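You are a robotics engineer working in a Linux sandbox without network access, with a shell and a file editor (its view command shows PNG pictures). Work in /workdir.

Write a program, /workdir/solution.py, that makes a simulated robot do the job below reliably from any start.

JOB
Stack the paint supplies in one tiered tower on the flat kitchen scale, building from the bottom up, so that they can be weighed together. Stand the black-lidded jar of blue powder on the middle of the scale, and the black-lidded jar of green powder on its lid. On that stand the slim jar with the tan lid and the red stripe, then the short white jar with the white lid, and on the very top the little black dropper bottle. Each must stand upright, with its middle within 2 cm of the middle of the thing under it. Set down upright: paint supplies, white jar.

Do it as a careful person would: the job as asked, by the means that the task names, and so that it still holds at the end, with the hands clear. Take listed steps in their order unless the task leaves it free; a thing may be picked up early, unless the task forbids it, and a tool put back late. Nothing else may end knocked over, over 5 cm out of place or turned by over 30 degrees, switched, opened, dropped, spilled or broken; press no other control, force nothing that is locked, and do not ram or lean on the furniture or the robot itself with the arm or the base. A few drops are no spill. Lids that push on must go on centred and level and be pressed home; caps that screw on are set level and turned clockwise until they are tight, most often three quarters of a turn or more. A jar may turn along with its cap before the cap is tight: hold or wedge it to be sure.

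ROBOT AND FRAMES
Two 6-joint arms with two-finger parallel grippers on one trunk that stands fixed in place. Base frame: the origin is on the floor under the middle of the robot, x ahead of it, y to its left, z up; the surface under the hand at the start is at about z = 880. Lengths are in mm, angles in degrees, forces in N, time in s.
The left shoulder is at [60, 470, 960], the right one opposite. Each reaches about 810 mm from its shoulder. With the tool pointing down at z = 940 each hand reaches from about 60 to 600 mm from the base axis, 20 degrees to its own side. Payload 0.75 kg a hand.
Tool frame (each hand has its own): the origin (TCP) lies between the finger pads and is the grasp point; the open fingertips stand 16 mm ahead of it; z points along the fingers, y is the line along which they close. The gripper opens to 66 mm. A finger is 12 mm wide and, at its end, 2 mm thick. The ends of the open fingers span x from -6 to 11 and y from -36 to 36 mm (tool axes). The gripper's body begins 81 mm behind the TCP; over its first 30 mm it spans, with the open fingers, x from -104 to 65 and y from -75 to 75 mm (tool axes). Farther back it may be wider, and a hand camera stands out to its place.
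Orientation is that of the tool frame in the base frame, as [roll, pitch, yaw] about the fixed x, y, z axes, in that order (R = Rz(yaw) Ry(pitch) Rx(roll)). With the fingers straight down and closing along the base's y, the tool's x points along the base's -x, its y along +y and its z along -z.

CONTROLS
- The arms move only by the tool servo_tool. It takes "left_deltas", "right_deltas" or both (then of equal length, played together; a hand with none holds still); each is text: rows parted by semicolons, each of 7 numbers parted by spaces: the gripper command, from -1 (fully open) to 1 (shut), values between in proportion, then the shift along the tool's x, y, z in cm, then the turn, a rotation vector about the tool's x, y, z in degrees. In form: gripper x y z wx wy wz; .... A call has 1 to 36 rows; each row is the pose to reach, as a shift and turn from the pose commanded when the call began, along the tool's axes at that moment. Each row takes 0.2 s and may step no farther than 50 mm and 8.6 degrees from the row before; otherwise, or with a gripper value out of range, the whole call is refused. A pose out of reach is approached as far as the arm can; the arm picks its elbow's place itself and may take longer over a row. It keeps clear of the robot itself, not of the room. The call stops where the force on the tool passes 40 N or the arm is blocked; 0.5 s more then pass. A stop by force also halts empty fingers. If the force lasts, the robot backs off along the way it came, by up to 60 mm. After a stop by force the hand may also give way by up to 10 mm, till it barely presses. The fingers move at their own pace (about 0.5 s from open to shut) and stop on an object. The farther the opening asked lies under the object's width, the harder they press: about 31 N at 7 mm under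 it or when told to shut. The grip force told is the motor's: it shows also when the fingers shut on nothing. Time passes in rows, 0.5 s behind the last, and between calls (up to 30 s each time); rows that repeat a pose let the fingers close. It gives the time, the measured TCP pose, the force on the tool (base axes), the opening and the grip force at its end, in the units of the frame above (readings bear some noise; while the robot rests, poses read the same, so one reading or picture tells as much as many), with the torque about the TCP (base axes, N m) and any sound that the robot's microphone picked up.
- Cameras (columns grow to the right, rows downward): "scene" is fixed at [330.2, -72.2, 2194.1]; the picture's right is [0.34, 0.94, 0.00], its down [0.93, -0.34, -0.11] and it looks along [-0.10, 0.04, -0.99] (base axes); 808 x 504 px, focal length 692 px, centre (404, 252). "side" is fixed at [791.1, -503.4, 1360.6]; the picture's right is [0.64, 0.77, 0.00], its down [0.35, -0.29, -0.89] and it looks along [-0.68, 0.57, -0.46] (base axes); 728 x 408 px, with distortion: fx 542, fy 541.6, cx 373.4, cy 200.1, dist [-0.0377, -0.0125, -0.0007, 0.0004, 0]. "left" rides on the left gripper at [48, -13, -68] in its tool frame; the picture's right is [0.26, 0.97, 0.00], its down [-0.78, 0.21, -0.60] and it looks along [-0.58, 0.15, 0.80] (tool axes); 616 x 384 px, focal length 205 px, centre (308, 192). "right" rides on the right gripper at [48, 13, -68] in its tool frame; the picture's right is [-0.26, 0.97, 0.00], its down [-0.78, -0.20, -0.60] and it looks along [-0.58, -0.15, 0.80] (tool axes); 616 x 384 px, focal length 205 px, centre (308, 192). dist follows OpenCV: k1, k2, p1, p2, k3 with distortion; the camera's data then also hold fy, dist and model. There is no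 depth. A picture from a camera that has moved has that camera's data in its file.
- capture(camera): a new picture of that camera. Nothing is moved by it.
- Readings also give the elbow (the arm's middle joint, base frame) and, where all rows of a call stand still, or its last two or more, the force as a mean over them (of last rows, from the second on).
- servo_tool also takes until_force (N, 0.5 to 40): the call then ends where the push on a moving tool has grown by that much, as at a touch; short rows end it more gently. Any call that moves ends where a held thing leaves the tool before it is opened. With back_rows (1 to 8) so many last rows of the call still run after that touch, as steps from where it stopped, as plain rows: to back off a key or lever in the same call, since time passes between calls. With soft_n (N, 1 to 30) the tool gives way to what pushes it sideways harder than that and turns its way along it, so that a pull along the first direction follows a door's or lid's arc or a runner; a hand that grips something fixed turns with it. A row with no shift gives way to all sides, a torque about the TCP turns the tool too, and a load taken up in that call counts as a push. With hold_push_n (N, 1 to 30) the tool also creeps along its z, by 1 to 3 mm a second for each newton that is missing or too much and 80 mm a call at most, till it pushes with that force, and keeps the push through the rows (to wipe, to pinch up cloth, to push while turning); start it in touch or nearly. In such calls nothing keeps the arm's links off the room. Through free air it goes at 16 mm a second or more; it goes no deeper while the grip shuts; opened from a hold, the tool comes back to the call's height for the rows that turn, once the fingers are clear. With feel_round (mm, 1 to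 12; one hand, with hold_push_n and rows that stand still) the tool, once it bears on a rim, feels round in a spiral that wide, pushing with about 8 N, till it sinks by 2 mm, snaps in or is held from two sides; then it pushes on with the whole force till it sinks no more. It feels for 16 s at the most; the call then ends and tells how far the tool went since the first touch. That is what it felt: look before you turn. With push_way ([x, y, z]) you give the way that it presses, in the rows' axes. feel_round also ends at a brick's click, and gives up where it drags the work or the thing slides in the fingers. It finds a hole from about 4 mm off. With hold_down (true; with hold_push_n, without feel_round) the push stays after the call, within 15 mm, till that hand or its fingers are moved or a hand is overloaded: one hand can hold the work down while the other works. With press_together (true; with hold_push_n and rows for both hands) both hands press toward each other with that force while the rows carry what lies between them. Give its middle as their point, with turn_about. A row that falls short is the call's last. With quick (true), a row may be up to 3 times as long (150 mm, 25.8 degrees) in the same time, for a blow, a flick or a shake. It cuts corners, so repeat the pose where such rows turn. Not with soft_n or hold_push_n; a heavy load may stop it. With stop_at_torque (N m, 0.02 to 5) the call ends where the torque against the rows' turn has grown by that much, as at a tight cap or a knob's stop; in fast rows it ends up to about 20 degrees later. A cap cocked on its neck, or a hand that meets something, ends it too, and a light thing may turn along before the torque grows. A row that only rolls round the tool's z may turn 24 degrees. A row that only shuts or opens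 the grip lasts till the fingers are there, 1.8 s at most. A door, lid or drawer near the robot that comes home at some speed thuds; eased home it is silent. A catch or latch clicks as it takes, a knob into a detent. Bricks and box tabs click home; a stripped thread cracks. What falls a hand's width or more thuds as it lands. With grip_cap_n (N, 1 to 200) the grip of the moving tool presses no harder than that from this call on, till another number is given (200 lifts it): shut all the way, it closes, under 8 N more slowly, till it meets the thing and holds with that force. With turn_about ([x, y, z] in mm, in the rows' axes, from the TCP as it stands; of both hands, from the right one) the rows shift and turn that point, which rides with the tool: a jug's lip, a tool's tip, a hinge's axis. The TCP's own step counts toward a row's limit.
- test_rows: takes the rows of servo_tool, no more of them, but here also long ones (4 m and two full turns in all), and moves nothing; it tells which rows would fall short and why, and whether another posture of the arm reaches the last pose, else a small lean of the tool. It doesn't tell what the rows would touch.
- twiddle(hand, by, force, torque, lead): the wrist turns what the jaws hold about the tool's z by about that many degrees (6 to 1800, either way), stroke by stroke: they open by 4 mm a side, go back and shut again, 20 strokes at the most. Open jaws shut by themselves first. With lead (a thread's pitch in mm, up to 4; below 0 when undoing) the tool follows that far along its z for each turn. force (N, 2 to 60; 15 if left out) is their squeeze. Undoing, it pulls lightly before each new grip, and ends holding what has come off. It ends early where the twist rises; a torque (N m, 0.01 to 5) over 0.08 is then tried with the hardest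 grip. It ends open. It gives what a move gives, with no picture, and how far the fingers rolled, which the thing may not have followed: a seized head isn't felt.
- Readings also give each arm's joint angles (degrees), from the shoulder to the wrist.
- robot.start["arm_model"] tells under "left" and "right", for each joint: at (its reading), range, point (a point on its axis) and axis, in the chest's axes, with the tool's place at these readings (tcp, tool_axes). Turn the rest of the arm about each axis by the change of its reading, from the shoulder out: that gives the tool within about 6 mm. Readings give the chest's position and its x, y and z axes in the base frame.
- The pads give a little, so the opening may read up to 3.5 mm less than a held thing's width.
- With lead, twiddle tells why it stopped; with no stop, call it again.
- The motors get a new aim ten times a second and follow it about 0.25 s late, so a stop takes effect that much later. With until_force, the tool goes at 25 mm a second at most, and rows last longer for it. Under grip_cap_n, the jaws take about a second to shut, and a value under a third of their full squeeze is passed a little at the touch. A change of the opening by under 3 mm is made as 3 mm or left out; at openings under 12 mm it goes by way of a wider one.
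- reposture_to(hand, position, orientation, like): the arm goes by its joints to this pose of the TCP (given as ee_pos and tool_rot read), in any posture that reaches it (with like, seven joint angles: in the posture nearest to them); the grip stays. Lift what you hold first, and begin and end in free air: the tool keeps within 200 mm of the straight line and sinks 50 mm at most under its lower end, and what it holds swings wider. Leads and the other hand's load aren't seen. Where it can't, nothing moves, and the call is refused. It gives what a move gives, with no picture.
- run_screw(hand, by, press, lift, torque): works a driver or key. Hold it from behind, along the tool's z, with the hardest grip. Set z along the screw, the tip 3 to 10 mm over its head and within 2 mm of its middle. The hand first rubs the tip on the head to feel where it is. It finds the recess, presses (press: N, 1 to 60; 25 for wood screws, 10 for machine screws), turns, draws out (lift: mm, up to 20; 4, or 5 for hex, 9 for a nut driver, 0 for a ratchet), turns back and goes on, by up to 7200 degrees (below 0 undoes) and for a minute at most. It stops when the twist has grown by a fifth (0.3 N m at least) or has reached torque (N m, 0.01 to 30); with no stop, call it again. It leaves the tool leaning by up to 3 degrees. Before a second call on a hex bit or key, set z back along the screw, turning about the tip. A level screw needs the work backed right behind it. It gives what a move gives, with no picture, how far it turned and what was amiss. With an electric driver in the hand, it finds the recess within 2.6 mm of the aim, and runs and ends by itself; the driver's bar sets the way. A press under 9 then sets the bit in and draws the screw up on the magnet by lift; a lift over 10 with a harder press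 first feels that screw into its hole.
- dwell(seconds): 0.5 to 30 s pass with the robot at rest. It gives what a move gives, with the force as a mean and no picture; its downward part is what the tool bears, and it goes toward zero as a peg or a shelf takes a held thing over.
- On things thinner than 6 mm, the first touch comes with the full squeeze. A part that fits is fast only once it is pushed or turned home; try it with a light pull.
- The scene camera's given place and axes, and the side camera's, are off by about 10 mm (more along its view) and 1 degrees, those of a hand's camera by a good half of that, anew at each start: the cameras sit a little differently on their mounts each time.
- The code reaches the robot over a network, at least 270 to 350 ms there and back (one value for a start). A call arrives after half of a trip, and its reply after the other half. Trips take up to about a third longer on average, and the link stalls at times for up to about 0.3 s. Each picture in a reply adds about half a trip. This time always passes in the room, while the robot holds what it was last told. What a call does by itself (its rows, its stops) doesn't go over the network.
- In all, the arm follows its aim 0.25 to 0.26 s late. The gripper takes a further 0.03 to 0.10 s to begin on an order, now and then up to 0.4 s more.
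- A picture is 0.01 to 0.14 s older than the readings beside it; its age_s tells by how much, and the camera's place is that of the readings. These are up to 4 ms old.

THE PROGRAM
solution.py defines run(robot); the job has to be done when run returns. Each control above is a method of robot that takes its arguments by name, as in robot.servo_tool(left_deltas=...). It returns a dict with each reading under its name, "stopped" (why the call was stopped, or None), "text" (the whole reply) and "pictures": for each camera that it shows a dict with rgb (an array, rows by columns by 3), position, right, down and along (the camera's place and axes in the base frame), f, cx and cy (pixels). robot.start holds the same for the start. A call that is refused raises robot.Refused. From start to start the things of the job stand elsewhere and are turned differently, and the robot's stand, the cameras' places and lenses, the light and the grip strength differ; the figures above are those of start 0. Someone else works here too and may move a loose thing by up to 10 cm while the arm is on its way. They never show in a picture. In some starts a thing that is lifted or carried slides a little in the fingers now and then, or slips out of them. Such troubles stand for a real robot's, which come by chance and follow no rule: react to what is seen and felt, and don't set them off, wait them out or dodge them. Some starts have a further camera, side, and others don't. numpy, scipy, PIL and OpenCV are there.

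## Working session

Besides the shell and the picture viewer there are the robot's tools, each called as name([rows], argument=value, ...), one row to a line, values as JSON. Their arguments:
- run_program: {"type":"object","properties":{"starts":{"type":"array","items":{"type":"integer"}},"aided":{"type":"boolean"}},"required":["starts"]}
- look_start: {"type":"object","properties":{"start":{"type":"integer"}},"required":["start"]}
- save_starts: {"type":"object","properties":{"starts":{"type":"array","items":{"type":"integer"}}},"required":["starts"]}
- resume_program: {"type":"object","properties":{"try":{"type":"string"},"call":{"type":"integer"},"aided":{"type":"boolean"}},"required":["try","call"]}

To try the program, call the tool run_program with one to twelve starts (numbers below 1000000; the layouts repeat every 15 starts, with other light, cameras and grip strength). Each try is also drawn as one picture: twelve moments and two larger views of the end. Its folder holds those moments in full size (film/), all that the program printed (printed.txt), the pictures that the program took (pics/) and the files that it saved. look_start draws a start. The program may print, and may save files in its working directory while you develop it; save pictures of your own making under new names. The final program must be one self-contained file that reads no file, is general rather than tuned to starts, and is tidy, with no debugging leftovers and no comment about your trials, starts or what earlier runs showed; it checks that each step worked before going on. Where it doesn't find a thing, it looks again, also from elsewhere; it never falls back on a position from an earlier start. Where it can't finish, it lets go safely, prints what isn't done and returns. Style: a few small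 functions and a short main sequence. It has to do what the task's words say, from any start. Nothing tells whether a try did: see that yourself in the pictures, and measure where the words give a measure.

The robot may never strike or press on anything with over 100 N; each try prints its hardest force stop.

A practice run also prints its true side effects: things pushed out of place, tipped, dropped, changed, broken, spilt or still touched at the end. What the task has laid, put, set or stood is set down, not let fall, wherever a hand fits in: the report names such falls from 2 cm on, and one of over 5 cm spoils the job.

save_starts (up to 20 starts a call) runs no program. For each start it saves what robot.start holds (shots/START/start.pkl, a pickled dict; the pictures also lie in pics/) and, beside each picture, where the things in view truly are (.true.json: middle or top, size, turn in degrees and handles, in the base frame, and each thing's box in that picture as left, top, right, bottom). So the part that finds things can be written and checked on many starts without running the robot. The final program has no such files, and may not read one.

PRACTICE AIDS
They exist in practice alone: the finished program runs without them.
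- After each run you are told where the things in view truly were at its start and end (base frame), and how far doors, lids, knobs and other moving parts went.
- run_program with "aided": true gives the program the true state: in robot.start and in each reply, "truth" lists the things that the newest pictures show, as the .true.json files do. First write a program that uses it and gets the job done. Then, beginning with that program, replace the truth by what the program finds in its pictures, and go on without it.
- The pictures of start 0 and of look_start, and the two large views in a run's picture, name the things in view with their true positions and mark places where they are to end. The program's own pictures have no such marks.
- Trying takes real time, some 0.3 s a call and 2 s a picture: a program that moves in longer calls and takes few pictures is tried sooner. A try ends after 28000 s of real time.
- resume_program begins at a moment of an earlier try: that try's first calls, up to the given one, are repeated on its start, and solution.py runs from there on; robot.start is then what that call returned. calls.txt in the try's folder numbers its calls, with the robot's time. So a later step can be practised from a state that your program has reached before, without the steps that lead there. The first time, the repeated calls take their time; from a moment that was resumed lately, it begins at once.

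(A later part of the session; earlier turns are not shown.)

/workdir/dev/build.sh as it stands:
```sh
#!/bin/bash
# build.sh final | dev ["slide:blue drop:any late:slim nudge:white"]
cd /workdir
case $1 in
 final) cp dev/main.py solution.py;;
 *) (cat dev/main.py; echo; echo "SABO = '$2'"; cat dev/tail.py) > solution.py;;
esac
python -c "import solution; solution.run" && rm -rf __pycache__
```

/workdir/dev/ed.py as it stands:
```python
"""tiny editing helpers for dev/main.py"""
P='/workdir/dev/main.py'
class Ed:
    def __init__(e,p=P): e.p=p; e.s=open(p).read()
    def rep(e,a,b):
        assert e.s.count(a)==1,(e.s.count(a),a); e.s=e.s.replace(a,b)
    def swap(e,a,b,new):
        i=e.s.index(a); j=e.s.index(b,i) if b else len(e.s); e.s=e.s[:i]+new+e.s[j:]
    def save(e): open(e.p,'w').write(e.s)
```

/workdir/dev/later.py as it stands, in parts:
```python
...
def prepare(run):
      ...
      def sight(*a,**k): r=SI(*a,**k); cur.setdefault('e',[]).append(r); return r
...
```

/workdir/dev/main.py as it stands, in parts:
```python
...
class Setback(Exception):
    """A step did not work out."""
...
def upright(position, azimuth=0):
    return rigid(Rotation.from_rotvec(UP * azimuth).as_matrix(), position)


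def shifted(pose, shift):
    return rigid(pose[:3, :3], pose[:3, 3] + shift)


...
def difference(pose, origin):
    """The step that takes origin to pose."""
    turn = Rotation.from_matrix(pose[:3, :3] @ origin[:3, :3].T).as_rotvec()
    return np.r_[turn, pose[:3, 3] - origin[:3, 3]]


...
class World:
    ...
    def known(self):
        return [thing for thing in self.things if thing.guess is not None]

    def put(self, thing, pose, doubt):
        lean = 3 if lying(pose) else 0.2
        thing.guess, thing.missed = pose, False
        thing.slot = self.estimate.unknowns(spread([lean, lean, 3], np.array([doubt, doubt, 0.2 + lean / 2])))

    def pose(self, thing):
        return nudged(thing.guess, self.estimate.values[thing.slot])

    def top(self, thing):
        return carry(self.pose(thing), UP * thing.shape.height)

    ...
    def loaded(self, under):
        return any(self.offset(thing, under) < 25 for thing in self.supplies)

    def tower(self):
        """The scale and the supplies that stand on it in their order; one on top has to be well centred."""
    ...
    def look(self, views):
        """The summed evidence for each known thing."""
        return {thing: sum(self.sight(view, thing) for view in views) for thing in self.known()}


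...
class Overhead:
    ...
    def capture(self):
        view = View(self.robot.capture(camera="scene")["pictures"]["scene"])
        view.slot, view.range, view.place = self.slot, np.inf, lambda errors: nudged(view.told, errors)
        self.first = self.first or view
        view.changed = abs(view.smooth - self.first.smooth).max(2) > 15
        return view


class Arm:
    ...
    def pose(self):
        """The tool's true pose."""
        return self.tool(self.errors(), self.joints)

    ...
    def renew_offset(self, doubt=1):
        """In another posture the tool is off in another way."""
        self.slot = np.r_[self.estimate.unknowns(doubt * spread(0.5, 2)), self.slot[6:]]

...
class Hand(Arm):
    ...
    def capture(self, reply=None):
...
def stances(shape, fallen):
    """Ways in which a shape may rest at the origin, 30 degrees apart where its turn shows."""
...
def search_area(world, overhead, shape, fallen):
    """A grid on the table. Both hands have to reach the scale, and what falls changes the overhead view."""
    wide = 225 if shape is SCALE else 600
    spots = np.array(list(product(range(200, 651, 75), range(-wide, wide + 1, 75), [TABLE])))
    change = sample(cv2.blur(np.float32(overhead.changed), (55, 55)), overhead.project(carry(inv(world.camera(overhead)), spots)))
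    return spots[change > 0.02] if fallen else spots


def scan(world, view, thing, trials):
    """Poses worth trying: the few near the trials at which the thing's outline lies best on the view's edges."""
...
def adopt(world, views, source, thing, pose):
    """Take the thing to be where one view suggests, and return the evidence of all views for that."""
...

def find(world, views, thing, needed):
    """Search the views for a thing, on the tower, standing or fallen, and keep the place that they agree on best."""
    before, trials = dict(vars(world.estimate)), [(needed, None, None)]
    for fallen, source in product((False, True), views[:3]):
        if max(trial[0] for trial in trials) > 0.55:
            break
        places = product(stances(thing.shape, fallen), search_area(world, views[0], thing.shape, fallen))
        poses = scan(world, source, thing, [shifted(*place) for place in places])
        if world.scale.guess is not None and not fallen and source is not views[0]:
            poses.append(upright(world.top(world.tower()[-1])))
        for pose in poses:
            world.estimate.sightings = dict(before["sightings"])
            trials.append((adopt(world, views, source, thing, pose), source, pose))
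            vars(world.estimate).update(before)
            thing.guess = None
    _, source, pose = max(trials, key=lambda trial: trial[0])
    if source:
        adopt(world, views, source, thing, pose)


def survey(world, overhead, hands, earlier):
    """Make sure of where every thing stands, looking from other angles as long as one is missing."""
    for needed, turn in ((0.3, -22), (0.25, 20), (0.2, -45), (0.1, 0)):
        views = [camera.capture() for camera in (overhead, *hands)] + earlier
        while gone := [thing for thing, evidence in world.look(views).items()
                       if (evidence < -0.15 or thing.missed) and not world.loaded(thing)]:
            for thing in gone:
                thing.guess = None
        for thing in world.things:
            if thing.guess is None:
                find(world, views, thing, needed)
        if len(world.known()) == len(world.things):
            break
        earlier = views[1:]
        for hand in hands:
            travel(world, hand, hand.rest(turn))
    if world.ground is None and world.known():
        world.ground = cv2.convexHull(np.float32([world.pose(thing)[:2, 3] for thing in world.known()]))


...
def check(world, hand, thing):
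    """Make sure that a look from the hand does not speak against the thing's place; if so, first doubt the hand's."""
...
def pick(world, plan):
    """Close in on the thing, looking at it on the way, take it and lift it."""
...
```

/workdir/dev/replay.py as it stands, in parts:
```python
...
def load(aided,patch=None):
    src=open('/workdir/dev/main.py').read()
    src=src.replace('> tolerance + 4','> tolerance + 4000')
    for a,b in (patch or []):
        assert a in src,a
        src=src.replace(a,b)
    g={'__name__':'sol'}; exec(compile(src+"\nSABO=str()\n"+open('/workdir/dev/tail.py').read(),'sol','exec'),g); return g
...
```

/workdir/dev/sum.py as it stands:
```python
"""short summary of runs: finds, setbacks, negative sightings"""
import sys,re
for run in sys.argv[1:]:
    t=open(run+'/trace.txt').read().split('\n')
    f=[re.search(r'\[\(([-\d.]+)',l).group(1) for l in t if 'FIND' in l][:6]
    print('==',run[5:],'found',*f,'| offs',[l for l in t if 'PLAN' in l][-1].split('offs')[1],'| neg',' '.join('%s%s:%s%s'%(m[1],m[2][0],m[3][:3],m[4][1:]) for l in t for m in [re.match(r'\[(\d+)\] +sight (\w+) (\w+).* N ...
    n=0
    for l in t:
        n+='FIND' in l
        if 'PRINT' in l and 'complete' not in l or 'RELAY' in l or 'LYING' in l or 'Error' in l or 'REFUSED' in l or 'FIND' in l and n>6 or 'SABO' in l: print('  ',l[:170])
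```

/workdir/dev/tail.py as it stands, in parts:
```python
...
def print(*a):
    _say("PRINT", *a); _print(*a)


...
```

run_program(starts=[1,3,5,9,12], aided=true)

```text
start 1: the program ran to its end; ended at 351 s after 215 calls; force stops 0; side effects: none; picture: runs/020_start1/film.png
truly, at the start (base frame, mm): powder paint jar middle [256.0, 303.0, 923.0], turned -121.0 degrees; kitchen scale middle [406.0, 15.0, 889.0], turned -1.0 degrees; powder paint jar middle [322.0, -145.0, 923.0], turned 9.0 degrees; lid middle [256.0, 303.0, 962.0], turned -121.0 degrees; pigment jar middle [249.0, -165.0, 921.0], turned -153.0 degrees; lid middle [322.0, -145.0, 962.0], turned 9.0 degrees; glitter jar middle [460.0, 220.0, 897.0], turned -90.0 degrees; lid middle [249.0, -165.0, 962.0], turned -152.0 degrees; scent dropper middle [400.0, 330.0, 902.0], turned -90.0 degrees; lid middle [460.0, 220.0, 913.0], turned -90.0 degrees; dropper cap middle [400.0, 330.0, 928.0], turned -90.0 degrees; teaspoon middle [485.0, -470.0, 887.0], turned -82.0 degrees; jig middle [532.0, -450.0, 887.0], turned -85.0 degrees; jig middle [539.0, -517.0, 887.0], turned -81.0 degrees; jig middle [563.0, -448.0, 887.0], turned -89.0 degrees; locking forceps middle [544.0, 92.0, 886.0], turned -76.0 degrees
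truly, at the end (base frame, mm): powder paint jar middle [407.0, 10.0, 941.0], turned -132.0 degrees; kitchen scale middle [406.0, 15.0, 889.0], turned -1.0 degrees; powder paint jar middle [407.0, 9.0, 1030.0], turned 23.0 degrees; lid middle [407.0, 10.0, 980.0], turned -132.0 degrees; pigment jar middle [405.0, 8.0, 1118.0], turned -157.0 degrees; lid middle [407.0, 9.0, 1069.0], turned 23.0 degrees; glitter jar middle [403.0, 10.0, 1180.0], turned -112.0 degrees; lid middle [405.0, 8.0, 1159.0], turned -157.0 degrees; scent dropper middle [402.0, 13.0, 1223.0], turned -119.0 degrees; lid middle [403.0, 10.0, 1196.0], turned -112.0 degrees; teaspoon middle [485.0, -470.0, 887.0], turned -82.0 degrees; dropper cap middle [402.0, 13.0, 1249.0], turned -119.0 degrees; bead string middle [535.0, 385.0, 896.0], turned -89.0 degrees; bead string middle [536.0, 394.0, 896.0], turned -89.0 degrees; bead string middle [535.0, 381.0, 888.0], turned -89.0 degrees; bead string middle [537.0, 390.0, 888.0], turned -89.0 degrees
truly, parts that move: forceps ring handle turns from 0 (shut) to 24 (open) degrees: 0 at the start, 0 to 0 on the way, 0 at the end; kitchen scale tare button slides from 0 (shut) to 2 (open) mm: -0 at the start, -0 to -0 on the way, -0 at the end; powder box latch turns from 0 (shut) to 115 (open) degrees: 115 at the start, 115 to 115 on the way, 115 at the end; gas valve knob turns from 0 (shut) to 180 (open) degrees: 90 at the start, 90 to 90 on the way, 90 at the end; igniter button slides from 0 (shut) to 5 (open) mm: -0 at the start, -0 to -0 on the way, -0 at the end
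the dropper bottle is not in the hand
The tower is complete.

start 3: the program ran to its end; ended at 385 s after 160 calls; force stops 0; side effects: pigment jar tipped; pigment jar is still touched; pigment jar was dropped, not set down; picture: runs/020_start3/film.png
truly, at the start (base frame, mm): powder paint jar middle [306.0, 321.0, 923.0], turned 59.0 degrees; kitchen scale middle [380.0, 50.0, 889.0], turned -90.0 degrees; powder paint jar middle [379.0, -96.0, 923.0], turned -94.0 degrees; lid middle [306.0, 321.0, 962.0], turned 59.0 degrees; pigment jar middle [259.0, -109.0, 921.0], turned -100.0 degrees; lid middle [379.0, -96.0, 962.0], turned -94.0 degrees; glitter jar middle [460.0, 220.0, 897.0], turned -90.0 degrees; lid middle [259.0, -109.0, 962.0], turned -100.0 degrees; scent dropper middle [400.0, 330.0, 902.0], turned -90.0 degrees; lid middle [460.0, 220.0, 913.0], turned -90.0 degrees; dropper cap middle [400.0, 330.0, 928.0], turned -90.0 degrees; teaspoon middle [485.0, -470.0, 887.0], turned -82.0 degrees; kitchen scale tare button middle [294.0, -5.0, 899.0], slid to -0.0 (shut 0.0, open 2.0); jig middle [532.0, -450.0, 887.0], turned -85.0 degrees; jig middle [539.0, -517.0, 887.0], turned -81.0 degrees; jig middle [563.0, -448.0, 887.0], turned -89.0 degrees
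truly, at the end (base frame, mm): powder paint jar middle [382.0, 48.0, 941.0], turned 43.0 degrees; kitchen scale middle [380.0, 50.0, 889.0], turned -90.0 degrees; powder paint jar middle [382.0, 48.0, 1030.0], turned -84.0 degrees; lid middle [382.0, 48.0, 980.0], turned 43.0 degrees; pigment jar middle [53.0, 15.0, 852.0], turned -90.0 degrees; lid middle [382.0, 48.0, 1069.0], turned -84.0 degrees; glitter jar middle [460.0, 220.0, 897.0], turned -90.0 degrees; lid middle [93.0, 14.0, 852.0], turned -90.0 degrees; scent dropper middle [400.0, 330.0, 902.0], turned -90.0 degrees; lid middle [460.0, 220.0, 913.0], turned -90.0 degrees; dropper cap middle [400.0, 330.0, 928.0], turned -90.0 degrees; kitchen scale tare button middle [294.0, -5.0, 899.0], slid to -0.0 (shut 0.0, open 2.0); bead string middle [535.0, 385.0, 896.0], turned -89.0 degrees; teaspoon middle [485.0, -470.0, 887.0], turned -82.0 degrees; bead string middle [536.0, 394.0, 896.0], turned -89.0 degrees; bead string middle [535.0, 381.0, 888.0], turned -89.0 degrees
truly, parts that move: kitchen scale tare button slides from 0 (shut) to 2 (open) mm: -0 at the start, -0 to -0 on the way, -0 at the end; forceps ring handle turns from 0 (shut) to 24 (open) degrees: 0 at the start, 0 to 0 on the way, 0 at the end; powder box latch turns from 0 (shut) to 115 (open) degrees: 115 at the start, 115 to 115 on the way, 115 at the end; gas valve knob turns from 0 (shut) to 180 (open) degrees: 90 at the start, 90 to 90 on the way, 90 at the end; igniter button slides from 0 (shut) to 5 (open) mm: -0 at the start, -0 to -0 on the way, -0 at the end
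the slim jar is not in the hand
the slim jar is nowhere to be seen
the slim jar is nowhere to be seen
Not stacked: slim jar, white jar, dropper bottle

start 5: the program ran to its end; ended at 371 s after 220 calls; force stops 0; side effects: none; picture: runs/020_start5/film.png
truly, at the start (base frame, mm): powder paint jar middle [336.0, 262.0, 923.0], turned 176.0 degrees; kitchen scale middle [364.0, -8.0, 889.0], turned 89.0 degrees; powder paint jar middle [424.0, -168.0, 923.0], turned -165.0 degrees; lid middle [336.0, 262.0, 962.0], turned 176.0 degrees; pigment jar middle [335.0, -220.0, 921.0], turned -170.0 degrees; lid middle [424.0, -168.0, 962.0], turned -165.0 degrees; glitter jar middle [460.0, 170.0, 897.0], turned -90.0 degrees; lid middle [335.0, -220.0, 962.0], turned -170.0 degrees; scent dropper middle [400.0, 280.0, 902.0], turned -90.0 degrees; lid middle [460.0, 170.0, 913.0], turned -90.0 degrees; dropper cap middle [400.0, 280.0, 928.0], turned -90.0 degrees; kitchen scale tare button middle [451.0, 46.0, 899.0], slid to -0.0 (shut 0.0, open 2.0); gas valve knob middle [611.0, -232.0, 1076.0], turned to 90.0 degrees (shut 0.0, open 180.0); igniter button middle [612.0, -269.0, 1096.0], slid to -0.0 (shut 0.0, open 5.0); gas torch middle [619.0, -262.0, 1109.0], turned -75.0 degrees; locking forceps middle [544.0, 42.0, 886.0], turned -76.0 degrees
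truly, at the end (base frame, mm): powder paint jar middle [362.0, -7.0, 941.0], turned 155.0 degrees; kitchen scale middle [364.0, -8.0, 889.0], turned 89.0 degrees; powder paint jar middle [361.0, -8.0, 1030.0], turned -145.0 degrees; lid middle [362.0, -7.0, 980.0], turned 155.0 degrees; pigment jar middle [360.0, -9.0, 1118.0], turned -155.0 degrees; lid middle [361.0, -8.0, 1069.0], turned -145.0 degrees; glitter jar middle [361.0, -9.0, 1180.0], turned -111.0 degrees; lid middle [360.0, -9.0, 1159.0], turned -155.0 degrees; scent dropper middle [359.0, -7.0, 1223.0], turned -118.0 degrees; lid middle [361.0, -9.0, 1196.0], turned -111.0 degrees; dropper cap middle [359.0, -7.0, 1249.0], turned -118.0 degrees; bead string middle [535.0, 335.0, 896.0], turned -89.0 degrees; bead string middle [536.0, 344.0, 896.0], turned -89.0 degrees; skirt collar pack middle [535.0, 396.0, 897.0], turned -89.0 degrees; bead string middle [535.0, 331.0, 888.0], turned -89.0 degrees; bead string middle [537.0, 349.0, 888.0], turned -89.0 degrees
truly, parts that move: kitchen scale tare button slides from 0 (shut) to 2 (open) mm: -0 at the start, -0 to -0 on the way, -0 at the end; gas valve knob turns from 0 (shut) to 180 (open) degrees: 90 at the start, 90 to 90 on the way, 90 at the end; igniter button slides from 0 (shut) to 5 (open) mm: -0 at the start, -0 to -0 on the way, -0 at the end; bead box lid turns from 0 (shut) to 110 (open) degrees: -0 at the start, -0 to -0 on the way, -0 at the end; forceps ring handle turns from 0 (shut) to 24 (open) degrees: 0 at the start, 0 to 0 on the way, 0 at the end; powder box latch turns from 0 (shut) to 115 (open) degrees: 115 at the start, 115 to 115 on the way, 115 at the end
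the blue powder jar is not in the hand
the slim jar is not where it was
The tower is complete.

start 9: the program ran to its end; ended at 364 s after 217 calls; force stops 0; side effects: none; picture: runs/020_start9/film.png
truly, at the start (base frame, mm): powder paint jar middle [271.0, 255.0, 923.0], turned -73.0 degrees; kitchen scale middle [374.0, -78.0, 889.0], turned 89.0 degrees; powder paint jar middle [479.0, -251.0, 923.0], turned 157.0 degrees; lid middle [271.0, 255.0, 962.0], turned -73.0 degrees; pigment jar middle [318.0, -290.0, 921.0], turned -91.0 degrees; lid middle [479.0, -251.0, 962.0], turned 157.0 degrees; glitter jar middle [460.0, 120.0, 897.0], turned -90.0 degrees; lid middle [318.0, -290.0, 962.0], turned -91.0 degrees; scent dropper middle [400.0, 230.0, 902.0], turned -90.0 degrees; lid middle [460.0, 120.0, 913.0], turned -90.0 degrees; dropper cap middle [400.0, 230.0, 928.0], turned -90.0 degrees; kitchen scale tare button middle [461.0, -25.0, 899.0], slid to -0.0 (shut 0.0, open 2.0); gas valve knob middle [610.0, -282.0, 1076.0], turned to 90.0 degrees (shut 0.0, open 180.0); locking forceps middle [544.0, -8.0, 886.0], turned -76.0 degrees; forceps ring handle middle [556.0, 13.0, 885.0], turned to 0.0 degrees (shut 0.0, open 24.0); bead string middle [535.0, 285.0, 896.0], turned -89.0 degrees
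truly, at the end (base frame, mm): powder paint jar middle [372.0, -76.0, 941.0], turned -87.0 degrees; kitchen scale middle [374.0, -78.0, 889.0], turned 89.0 degrees; powder paint jar middle [374.0, -75.0, 1030.0], turned -178.0 degrees; lid middle [372.0, -76.0, 980.0], turned -87.0 degrees; pigment jar middle [374.0, -76.0, 1118.0], turned -75.0 degrees; lid middle [374.0, -75.0, 1069.0], turned -178.0 degrees; glitter jar middle [374.0, -76.0, 1180.0], turned -109.0 degrees; lid middle [374.0, -76.0, 1159.0], turned -75.0 degrees; scent dropper middle [373.0, -76.0, 1223.0], turned -115.0 degrees; lid middle [374.0, -76.0, 1196.0], turned -109.0 degrees; dropper cap middle [373.0, -76.0, 1249.0], turned -115.0 degrees; skirt collar pack middle [535.0, 346.0, 897.0], turned -89.0 degrees; bead string middle [536.0, 294.0, 896.0], turned -89.0 degrees; skirt collar pack middle [534.0, 396.0, 897.0], turned -89.0 degrees; bead string middle [535.0, 285.0, 896.0], turned -89.0 degrees; bead string middle [537.0, 299.0, 888.0], turned -89.0 degrees
truly, parts that move: kitchen scale tare button slides from 0 (shut) to 2 (open) mm: -0 at the start, -0 to -0 on the way, -0 at the end; gas valve knob turns from 0 (shut) to 180 (open) degrees: 90 at the start, 90 to 90 on the way, 90 at the end; forceps ring handle turns from 0 (shut) to 24 (open) degrees: 0 at the start, 0 to 0 on the way, 0 at the end; igniter button slides from 0 (shut) to 5 (open) mm: -0 at the start, -0 to -0 on the way, -0 at the end; powder box latch turns from 0 (shut) to 115 (open) degrees: 115 at the start, 115 to 115 on the way, 115 at the end
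the green powder jar is not in the hand
the slim jar is not where it was
The tower is complete.

start 12: the program ran to its end; ended at 346 s after 209 calls; force stops 0; side effects: none; picture: runs/020_start12/film.png
truly, at the start (base frame, mm): powder paint jar middle [387.0, 363.0, 923.0], turned -49.0 degrees; kitchen scale middle [417.0, 37.0, 889.0], turned -103.0 degrees; powder paint jar middle [494.0, -135.0, 923.0], turned 70.0 degrees; lid middle [387.0, 363.0, 962.0], turned -49.0 degrees; pigment jar middle [382.0, -164.0, 921.0], turned -92.0 degrees; lid middle [494.0, -135.0, 962.0], turned 70.0 degrees; glitter jar middle [510.0, 220.0, 897.0], turned -90.0 degrees; lid middle [382.0, -164.0, 962.0], turned -92.0 degrees; scent dropper middle [450.0, 330.0, 902.0], turned -90.0 degrees; lid middle [510.0, 220.0, 913.0], turned -90.0 degrees; dropper cap middle [450.0, 330.0, 928.0], turned -90.0 degrees; kitchen scale tare button middle [321.0, 2.0, 899.0], slid to -0.0 (shut 0.0, open 2.0); teaspoon middle [535.0, -470.0, 887.0], turned -82.0 degrees; jig middle [582.0, -450.0, 887.0], turned -85.0 degrees; bronze powder box lid middle [350.0, -750.0, 881.0], turned -90.0 degrees; locking forceps middle [594.0, 92.0, 886.0], turned -76.0 degrees
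truly, at the end (base frame, mm): powder paint jar middle [422.0, 36.0, 941.0], turned -85.0 degrees; kitchen scale middle [417.0, 37.0, 889.0], turned -103.0 degrees; powder paint jar middle [422.0, 38.0, 1030.0], turned 86.0 degrees; lid middle [422.0, 36.0, 980.0], turned -85.0 degrees; pigment jar middle [424.0, 36.0, 1118.0], turned -80.0 degrees; lid middle [422.0, 38.0, 1069.0], turned 86.0 degrees; glitter jar middle [425.0, 36.0, 1180.0], turned -110.0 degrees; lid middle [424.0, 36.0, 1159.0], turned -80.0 degrees; scent dropper middle [422.0, 39.0, 1223.0], turned -126.0 degrees; lid middle [425.0, 37.0, 1196.0], turned -110.0 degrees; dropper cap middle [422.0, 39.0, 1249.0], turned -126.0 degrees; kitchen scale tare button middle [321.0, 2.0, 899.0], slid to -0.0 (shut 0.0, open 2.0)
truly, parts that move: kitchen scale tare button slides from 0 (shut) to 2 (open) mm: -0 at the start, -0 to -0 on the way, -0 at the end; forceps ring handle turns from 0 (shut) to 24 (open) degrees: 0 at the start, 0 to 0 on the way, 0 at the end; gas valve knob turns from 0 (shut) to 180 (open) degrees: 90 at the start, 90 to 90 on the way, 90 at the end; igniter button slides from 0 (shut) to 5 (open) mm: -0 at the start, -0 to -0 on the way, -0 at the end; powder box latch turns from 0 (shut) to 115 (open) degrees: 115 at the start, 115 to 115 on the way, 115 at the end
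the green powder jar is not in the hand
The tower is complete.
```

```bash
cd /workdir; python dev/sum.py runs/020_* | grep -v "slim jar NOT" | cut -c1-200; for r in 1 12; do n=$(grep -n "SABO nudge" runs/020_start$r/trace.txt | cut -d: -f1); sed -n "$n,$((n+16))p" runs/020_start$r/trace.txt | grep "sight\|SABO" | cut -c1-130 | head -6; done
```

```text
== 020_start1 found 1.2 0.94 0.51 0.39 0.66 0.59 | offs  [6.2 0.5 2.6 1.9] | neg 214l:whi.30
   [148] SABO nudge dropper bottle 16
   [161] SABO late drop dropper bottle
   [166] PRINT the dropper bottle is not in the hand
   [176] FIND dropper bottle err [-1.8  2.8  0. ] tilt 0 7 [(0.56, 0, '', [442, 283, 880]), (-0.37, 0, '', [185, -128, 880]), (-0.44, 0, '', [185, -147, 880])]
== 020_start12 found 0.67 0.53 1.08 1.17 0.52 0.27 | offs  [4.1 2.6 2.  2. ] | neg 12l:blu.17 13l:whi.37
   [10] FIND dropper bottle err [ 1.6 -0.1 -0. ] tilt 0 24 [(0.27, 0, '', [452, 330, 880]), (0.07, 0, 'L', [140, -617, 891]), (0.03, 0, 'L', [226, -647, 891])]
   [10] SABO nudge blue powder jar 38
   [60] SABO late drop green powder jar
   [65] PRINT the green powder jar is not in the hand
   [75] FIND green powder jar err [ 4.1 -3.7 -0. ] tilt 0 7 [(0.79, 0, '', [468, -110, 880]), (-1.0, 0, '', [714, 617, 880]), (-1.0, 0, '', [452, -68, 880])]
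== 020_start3 found 0.89 0.22 0.81 0.68 0.82 0.69 | offs  [2.1 0.6] | neg 19l:gre.28
   [10] FIND green powder jar err [-0.5 -3.8 -0.1] tilt 0 7 [(1.32, 0, '', [381, -101, 880]), (-1.0, 0, '', [595, 424, 880]), (-1.0, 0, '', [535, 347, 880])]
   [95] SABO late drop slim jar
   [100] PRINT the slim jar is not in the hand
   [127] PRINT the slim jar is nowhere to be seen
   [153] PRINT the slim jar is nowhere to be seen
   [159] PRINT Not stacked: slim jar, white jar, dropper bottle
== 020_start5 found 0.99 0.96 1.27 1.11 0.55 0.7 | offs  [1.5 0.5 3.5 1.5] | neg 107r:sli.19 108r:sli.18 118s:sli.08 118r:sli.12
   [20] SABO late drop blue powder jar
   [25] PRINT the blue powder jar is not in the hand
   [35] FIND blue powder jar err [ 4.6 -0.3 -0. ] tilt 0 7 [(0.7, 0, '', [398, 144, 880]), (-1.0, 0, '', [625, -311, 880]), (-1.0, 0, '', [459, -12, 898])]
   [105] SABO nudge slim jar 66
   [108] PRINT the slim jar is not where it was
   [118] FIND slim jar err [-0.5 -4.1  0.1] tilt 0 34 [(0.52, 2, '', [336, -223, 880]), (0.52, 0, '', [334, -226, 880]), (-0.2, 2, 'L', [421, -169, 900])]
== 020_start9 found 1.05 0.72 1.22 0.86 0.59 1.31 | offs  [2.2 4.3 2.  0.4] | neg 35l:whi.37 100r:sli.08 101r:sli.10 111s:sli.11 111r:sli.05
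   [49] SABO late drop green powder jar
   [54] PRINT the green powder jar is not in the hand
   [64] FIND green powder jar err [-0.  -0.7 -0.1] tilt 0 7 [(0.74, 0, '', [417, -218, 880]), (-1.0, 0, '', [478, -73, 898]), (-1.0, 0, '', [439, -183, 880])]
   [98] SABO nudge slim jar 70
   [101] PRINT the slim jar is not where it was
   [111] FIND slim jar err [-2.6 -2.6  0.1] tilt 0 34 [(0.42, 0, '', [315, -294, 880]), (0.4, 2, '', [319, -291, 880]), (-0.24, 0, '', [327, -274, 880])]
[148] SABO nudge dropper bottle 16
[150]   sight left blue po ok s=0.53 chi=2.6 d=423 miss [ 3.9  0.3 -2.4] err [-2.7 -1.  -0.6] tilt 0
[150]   sight left green p ok s=0.55 chi=5.4 d=407 miss [-0.4  3.1  1. ] err [-2.2 -0.2 -0.7] tilt 0
[152]   sight left blue po ok s=0.55 chi=19.3 d=392 miss [4.2 0.2 2. ] err [-2.6 -0.8 -0.7] tilt 0
[152]   sight left kitchen ok s=0.45 chi=0.8 d=392 miss [-1.   0.  -0.4] err [-0.8  0.3 -0.1] tilt 0
[152]   sight left dropper ok s=0.73 chi=66.0 d=171 miss [-6.  -6.8 16.8] err [-9.7  8.2 -0.2] tilt 0
[10] SABO nudge blue powder jar 38
[12]   sight left blue po NEG s=0.17 chi=-1.0 d=247 miss [ -9.  -13.3   3.5] err [38.8 -1.3  0.1] tilt 0
[12]   sight left kitchen ok s=0.51 chi=0.2 d=425 miss [-5.8  3.2 -2.4] err [ 2.  -4.3 -0.3] tilt 0
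[12]   sight left white j ok s=0.66 chi=0.5 d=333 miss [ 1.   1.7 -1.7] err [ 2.6 -2.2  0. ] tilt 0
[13]   sight left blue po ok s=0.56 chi=3.6 d=214 miss [ -7.   -7.8 -39.2] err [35.8 -1.5  0.1] tilt 0
[13]   sight left white j NEG s=0.37 chi=122.4 d=307 miss [15.2 20.9 10.1] err [ 7.1 -1.1  0.1] tilt 0
```

```bash
cd /workdir; export OMP_NUM_THREADS=1 OPENBLAS_NUM_THREADS=1; cat runs/01[89]_*/trace.txt | grep -o "sight [a-z]* .* chi=[0-9.]*" | sed 's/sight \([a-z]*\) \(.......\).*chi=/\1,\2,/' | python -c "
import sys,numpy as np,collections
D=collections.defaultdict(list)
for l in sys.stdin: c,n,x=l.strip().split(','); D[c=='scene',n].append(float(x))
for k,v in sorted(D.items()): v=np.array(v); print(k,len(v),np.percentile(v,[50,95]).round(),'>25:',(v>25).sum(),'>40:',(v>40).sum(),'>80:',(v>80).sum())
"; n=$(grep -n "SABO nudge" runs/020_start1/trace.txt | cut -d: -f1); sed -n "$n,$((n+36))p" runs/020_start1/trace.txt | grep "dropper" | cut -c1-150
```

```text
[148] SABO nudge dropper bottle 16
[148] PLAN dropper bottle left cost 8.1 height 26 tilt 30 q [ 20.3  -5.7 155.6  -3.5 -30.1   2.1] spot [ 401.3    9.7 1199. ]   offs [6.3 0.5 2.6 2.2]
[152]   sight left dropper ok s=0.73 chi=66.0 d=171 miss [-6.  -6.8 16.8] err [-9.7  8.2 -0.2] tilt 0
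[154]   sight left dropper ok s=0.75 chi=6.3 d=132 miss [-3.2 -2.4  9.2] err [-5.4  5.7 -0.2] tilt 0
[156]   sight left dropper ok s=0.75 chi=2.2 d=102 miss [-1.4  0.8  1.1] err [-5.2  5.3 -0.2] tilt 0
[159]   hold dropper open=18.0 s=0.71 foot [394.6 334.5 879.9] in [22.9  0.2 12.5] lean [-0.8  0. ] err [-5.4  4.5 -0.1] tilt 1
[161]   hold dropper open=18.0 s=0.65 foot [394.  331.6 991.3] in [22.5  0.1 13. ] lean [-1.8  0.5] err [-4.   1.6  0.3] tilt 1
[161] SABO late drop dropper bottle
[166]   hold dropper open=0.0 s=-1.00 foot [ 427.4  137.4 1234. ] in [22.5  0.1 13. ] lean [0.1 0. ] err [ -15.6 -140.6  354. ] tilt 0
[166] PRINT the dropper bottle is not in the handTraceback (most recent call last):
  File "<string>", line 4, in <module>
    for l in sys.stdin: c,n,x=l.strip().split(','); D[c=='scene',n].append(float(x))
                                                                           ~~~~~^^^
ValueError: could not convert string to float: ''
```

```bash
cd /workdir; export OMP_NUM_THREADS=1 OPENBLAS_NUM_THREADS=1; cat runs/01[89]_*/trace.txt | grep -o "sight [a-z]* .* chi=[0-9][0-9.]*" | sed 's/sight \([a-z]*\) \(.......\).*chi=/\1,\2,/' | python -c "
import sys,numpy as np,collections
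D=collections.defaultdict(list)
for l in sys.stdin: c,n,x=l.strip().split(','); D[c=='scene',n].append(float(x))
for k,v in sorted(D.items()): v=np.array(v); print(k,len(v),np.percentile(v,[50,95]).round(),'>25:',(v>25).sum(),'>40:',(v>40).sum(),'>80:',(v>80).sum())
"; echo first look per pick:; for r in runs/019_* runs/018_*; do python - $r <<'E'
import sys,re
t=open(sys.argv[1]+'/trace.txt').read().split('\n'); out=[]
for k,l in enumerate(t):
    if 'PLAN' in l:
        name=l.split('PLAN ')[1][:7]; s=''
        for m in t[k+1:]:
            if 'grip' in m: break
            x=re.search(r'sight \w+ '+name+r' \w+ s=(\S+) chi=(\S+) d=(\d+)',m)
            if x: s+=' %s'%x[3]
        out.append(name[:2]+s)
print(' | '.join(out))
E
done
```

```text
(False, 'blue po') 305 [ 1. 12.] >25: 4 >40: 1 >80: 0
(False, 'dropper') 231 [ 1. 10.] >25: 0 >40: 0 >80: 0
(False, 'green p') 272 [2. 8.] >25: 2 >40: 0 >80: 0
(False, 'kitchen') 307 [2. 8.] >25: 1 >40: 0 >80: 0
(False, 'slim ja') 246 [ 1. 11.] >25: 2 >40: 1 >80: 0
(False, 'white j') 264 [1. 9.] >25: 4 >40: 2 >80: 2
(True, 'blue po') 19 [3. 6.] >25: 0 >40: 0 >80: 0
(True, 'dropper') 61 [ 2. 15.] >25: 0 >40: 0 >80: 0
(True, 'green p') 61 [1. 4.] >25: 0 >40: 0 >80: 0
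(True, 'kitchen') 62 [ 4. 13.] >25: 1 >40: 0 >80: 0
(True, 'slim ja') 42 [0. 8.] >25: 0 >40: 0 >80: 0
(True, 'white j') 64 [0. 1.] >25: 0 >40: 0 >80: 0
first look per pick:
bl 235 183 150 125 | gr 259 207 172 149 | sl 232 172 138 116 | wh 213 163 130 112 | dr 162 124 104
bl 241 179 145 123 | gr 262 206 170 148 | sl 230 173 137 116 | wh 213 163 127 107 | dr 161 121 101
bl 230 177 143 119 | gr 240 187 153 130 | sl 247 189 156 135 | wh 155 122 103 | dr 154 120 102
bl 232 179 144 120 | gr 262 212 177 155 | sl 235 182 145 124 | wh 213 158 125 105 | dr 158 121 100
bl 237 183 149 127 | gr 231 183 149 128 | sl 232 179 143 121 | wh 219 168 133 114 | dr 162 127 108
bl 245 191 155 136 | gr 264 211 177 154 | sl 234 175 142 122 | wh 218 165 130 111 | dr 134 111
bl 232 180 145 123 | gr 254 204 166 146 | sl 226 172 136 114 | wh 213 161 125 106 | dr 155 120 101
bl 233 174 141 118 | gr 242 185 151 129 | sl 245 189 150 130 | wh 151 119 98 | dr 120 98
bl 227 174 142 119 | gr 263 207 170 149 | sl 230 175 138 117 | wh 208 154 123 101 | dr 152 117 96
bl 238 182 147 124 | gr 262 204 171 149 | sl 231 171 136 117 | wh 160 126 107
bl 229 174 142 115 | gr 258 200 164 143 | sl 227 167 129 109 | wh 211 162 128 112 | dr 213 159 124 105
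bl 236 181 149 126 | bl 235 182 149 124 | gr 275 208 170 149 | sl 232 172 138 116 | wh 219 164 132 113 | dr 224 167 130 111
```

```bash
cd /workdir; export OMP_NUM_THREADS=1 OPENBLAS_NUM_THREADS=1; python - <<'E'
import sys; sys.path.insert(0,'dev')
from ed import Ed
e=Ed()
e.rep("misfit < 80","misfit < 40")
e.swap('def check(world, hand, thing):','def pick(','''def check(world, hand, thing):
    """Make sure by a look from the hand that the thing is where it is thought to be, or else right next to there."""
    if world.look([hand.capture()]).get(thing, 0) > -0.02:
        return
    place, way = world.pose(thing), difference(world.pose(thing), hand.pose())
    hand.renew_offset(doubt=2)
    world.put(thing, place, 4)
    if world.look([hand.capture()])[thing] < -0.02 or norm(difference(world.pose(thing), hand.pose()) - way) > 20:
        thing.missed = True
        thing.refuted.append(place[:3, 3])
        raise Setback(f"the {thing.name} is not where it was")


''')
e.rep('''    for pose, _ in sorted(found, key=lambda match: -match[1]):
        if len(poses) < 5 and all(norm((camera @ pose - other)[:3, 3]) > 12 for other in poses):
            poses.append(camera @ pose)
''','''    for pose in (camera @ match[0] for match in sorted(found, key=lambda match: -match[1])):
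        off_the_robot = pose[0, 3] > 190 and (pose[0, 3] > 260 or abs(pose[1, 3]) < 500)
        if off_the_robot and len(poses) < 5 and all(norm((pose - other)[:3, 3]) > 12 for other in poses):
            poses.append(pose)
''')
e.save()
E
cat > dev/scaletest.py <<'E'
"""evidence for a scale that is believed to stand off its true place"""
import sys,pickle,numpy as np; sys.path.insert(0,'/workdir/dev')
import later as Lt
for run in sys.argv[1:]:
    g,w,idx,at,P=Lt.prepare(run); views,Q=at(idx[1]); w.look(views); w.look(views); th=w.scale; p=w.pose(th); s=run[4:]
    for d in [(0,0)]+[(r*a,r*b) for r in (20,50,90) for a,b in((1,0),(0,1))]:
        keep=th.guess,th.slot,dict(vars(w.estimate)); w.estimate.sightings=dict(w.estimate.sightings); w.put(th,p@g['upright']((*d,0)),2)
        e=np.array([w.sight(v,th) for v in views]); s+=' | '+' '.join('%3.0f'%(100*x) for x in e); th.guess,th.slot=keep[:2]; vars(w.estimate).update(keep[2])
    print(s)
E
python dev/scaletest.py 019_start31 019_start34 019_start35 > /tmp/o1 & python dev/scaletest.py 019_start36 019_start37 018_start29; wait; cat /tmp/o1; grep -h "sight [lr].* kitchen" runs/019_*/trace.txt | awk '{split($6,a,"="); split($8,b,"="); if (b[2]<300) printf "%s ", a[2]}'
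```

```text
start36 |  31  33  39 |  -5  31  38 |  -5  32  39 |   4 -16  -0 |   0  14  13 |   0 -22 -10 | -13  -1  -5
start37 |  -2  32  18 | -17  -5  19 |  -5  26  12 | -17  -2 -14 | -11  -5   6 | -18   5  -5 | -16 -12  -3
start29 |  26  25  34 |  -5  22  34 |   0  22  31 |  -9   3   0 |  -3  -4   4 |  -9 -10 -13 | -12   0 -14
start31 |   0  34  14 | -11  -5  14 |  -7  22   4 | -20  -1  -3 | -13  14   9 |  -8  -4 -13 | -13  -4  -2
start34 |  29  32  27 |  -5  33  27 |  10  19   8 | -13 -10  -3 |   8  17  -3 | -19   0 -17 |  -3  -0 -15
start35 |  35  33  25 |  -5  32  26 |   0  25  21 |  -6  -1 -18 |   7  12  10 | -12 -20 -21 | -13   7   8
0.63 0.60 0.59 0.69 0.81 0.50 0.72 0.63 0.37 0.47 0.58 0.58 0.61 0.62 0.57 0.62 0.61 0.60 0.68 0.71 0.69 0.61 0.38 
```

```bash
cd /workdir; cat > dev/moved.py <<'E'
"""things that moved on the table with no hand near, from aided logs"""
import sys,pickle,numpy as np
from numpy.linalg import norm
n=0
for run in sys.argv[1:]:
    try: L=pickle.load(open(run+'/log.pkl','rb'))
    except: continue
    if isinstance(L[0],dict) or 'truth' not in L[0][2]: continue
    n+=1; seen={}; near=[]
    for i,(nm,kw,r) in enumerate(L):
        if not isinstance(r,dict): continue
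        near+=[np.array(r[s+'_ee_pos']) for s in('left','right') if s+'_ee_pos' in r]
        for t in r.get('truth') or []:
            if t['name'] in('lid','dropper cap'): continue
            c=np.array(t['centre']); S=seen.setdefault(t['name'],[])
            if S and min(norm(c-p) for p in S)>8 and min(norm(c-p) for p in S)<130 and i>6 and t['name'] not in('bead string','jig','skirt collar pack') and c[2]<930 and min(norm(c-h) for h in near[-12:])>70:
                print(run[5:],i,t['name'],c,'%.0f'%min(norm(c-p) for p in S))
            S.append(c)
print(n,'logs')
E
python dev/moved.py runs/01[2-9]_* | cut -c1-100 | tail -22
```

```text
014_start14 82 pigment jar [ 156. -203.  852.] 128
017_start10 159 glitter jar [379. 305. 899.] 117
017_start13 20 powder paint jar [417. 232. 908.] 88
29 logs
```

```bash
cd /workdir; export OMP_NUM_THREADS=1 OPENBLAS_NUM_THREADS=1; python - <<'E'
import sys; sys.path.insert(0,'dev')
from ed import Ed
e=Ed()
e.swap('def find(world, views, thing, needed):','def survey(','''def find(world, views, thing, needed):
    """Search for a thing, on the tower, standing or fallen, and take the place that the views agree on best, if any."""
    before, guess, slot, trials = dict(vars(world.estimate)), thing.guess, thing.slot, [(needed, None, None)]
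    for fallen, source in product((False, True), views[:3]):
        if max(trial[0] for trial in trials) > 0.55:
            break
        thing.guess = None
        places = product(stances(thing.shape, fallen), search_area(world, views[0], thing.shape, fallen))
        poses = scan(world, source, thing, [shifted(*place) for place in places])
        if world.scale.guess is not None and not fallen and source is not views[0]:
            poses.append(upright(world.top(world.tower()[-1])))
        for pose in poses:
            world.estimate.sightings = dict(before["sightings"])
            trials.append((adopt(world, views, source, thing, pose), source, pose))
            vars(world.estimate).update(before)
    thing.guess, thing.slot = guess, slot
    _, source, pose = max(trials, key=lambda trial: trial[0])
    if source:
        adopt(world, views, source, thing, pose)


def forget_moved(world, views):
    """Forget the places that the views speak against, from the top of a stack down."""
    evidence = world.look(views)
    if world.scale in evidence:  # Pushed along its straight sides, it still fits a little, so a better place is tried for.
        find(world, views, world.scale, max(evidence[world.scale], 0.1))
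    while gone := [thing for thing in world.known() if (evidence[thing] < -0.15 or thing.missed) and not world.loaded(thing)]:
        for thing in gone:
            thing.guess = None
        evidence = world.look(views)


''')
e.swap('        while gone := [thing for thing, evidence in world.look(views)','        for thing in world.things:','        forget_moved(world, views)\n')
e.save()
E
grep -n "def survey" -A18 dev/main.py
```

```text
932:def survey(world, overhead, hands, earlier):
933-    """Make sure of where every thing stands, looking from other angles as long as one is missing."""
934-    for needed, turn in ((0.3, -22), (0.25, 20), (0.2, -45), (0.1, 0)):
935-        views = [camera.capture() for camera in (overhead, *hands)] + earlier
936-        forget_moved(world, views)
937-        for thing in world.things:
938-            if thing.guess is None:
939-                find(world, views, thing, needed)
940-        if len(world.known()) == len(world.things):
941-            break
942-        earlier = views[1:]
943-        for hand in hands:
944-            travel(world, hand, hand.rest(turn))
945-    if world.ground is None and world.known():
946-        world.ground = cv2.convexHull(np.float32([world.pose(thing)[:2, 3] for thing in world.known()]))
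947-
948-
949-# ---------------------------------------------------------------- the steps
950-
```

```bash
cd /workdir; export OMP_NUM_THREADS=1 OPENBLAS_NUM_THREADS=1; python - <<'E'
import sys; sys.path.insert(0,'dev')
from ed import Ed
e=Ed()
e.swap('def forget_moved(world, views):','def survey(','''def revise(world, views):
    """Forget the places that the views speak against, from the top of a stack down."""
    evidence = world.look(views)
    gone = [thing for thing in evidence if (evidence[thing] < -0.15 or thing.missed) and not world.loaded(thing)]
    for thing in gone:
        thing.guess = None
    if gone:
        revise(world, views)
    elif world.scale in evidence:  # Pushed along its straight sides, it still fits a little where it was.
        find(world, views, world.scale, max(evidence[world.scale], 0.1))


''')
e.rep("forget_moved(world, views)","revise(world, views)")
e.save()
E
cat > dev/scaletest.py <<'E'
"""a scale that is believed to stand off its true place, with the blue jar on its believed middle"""
import sys,pickle,numpy as np; sys.path.insert(0,'/workdir/dev')
import later as Lt
for run in sys.argv[1:]:
    g,w,idx,at,P=Lt.prepare(run); views,Q=at(idx[1]); w.look(views); w.look(views); th=w.scale; p=w.pose(th); s=run[4:]; w.loaded=lambda t:t is th
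    for d in [(0,0)]+[(r*a,r*b) for r in (25,50,90) for a,b in((1,0),(0,1))]:
        keep={t:(t.guess,t.slot) for t in w.things},dict(vars(w.estimate)); w.estimate.sightings={k:v for k,v in w.estimate.sightings.items() if k[1]!=th.slot[0]}; w.put(th,p@g['upright']((*d,0)),1.5)
        g['revise'](w,views); s+=' %3.0f'%np.linalg.norm((w.pose(th)-p)[:3,3])+'!'*(6-len(w.known())); vars(w.estimate).update(keep[1])
        for t,(a,b) in keep[0].items(): t.guess,t.slot=a,b
    print(s)
E
python dev/scaletest.py 019_start31 019_start34 019_start35 > /tmp/o1 & python dev/scaletest.py 019_start36 019_start37 018_start29; wait; cat /tmp/o1
```

```text
start36   0   2   7   1   7   1   1
start37   0   2  22   1   2   6   1
start29   0   5   6   1   1   1   1
start31   0   2  24   2   4   2   2
start34   1   5   7   3   1   3   3
start35   0   6   5   1   5   1   2
```

```bash
cd /workdir; dev/build.sh dev; cp dev/main.py dev/main_v6.py; for r in runs/018_* runs/019_*; do awk '/grip 1/{h=1;n=0} /swing/{if(h)n++} /grip -1/{if(h)printf "%d",n; h=0} END{printf " "}' $r/trace.txt; done
```

```text
11111 11111 11111 1111 11111 211111 11111 11111 11111 11111 11111 11111 
```

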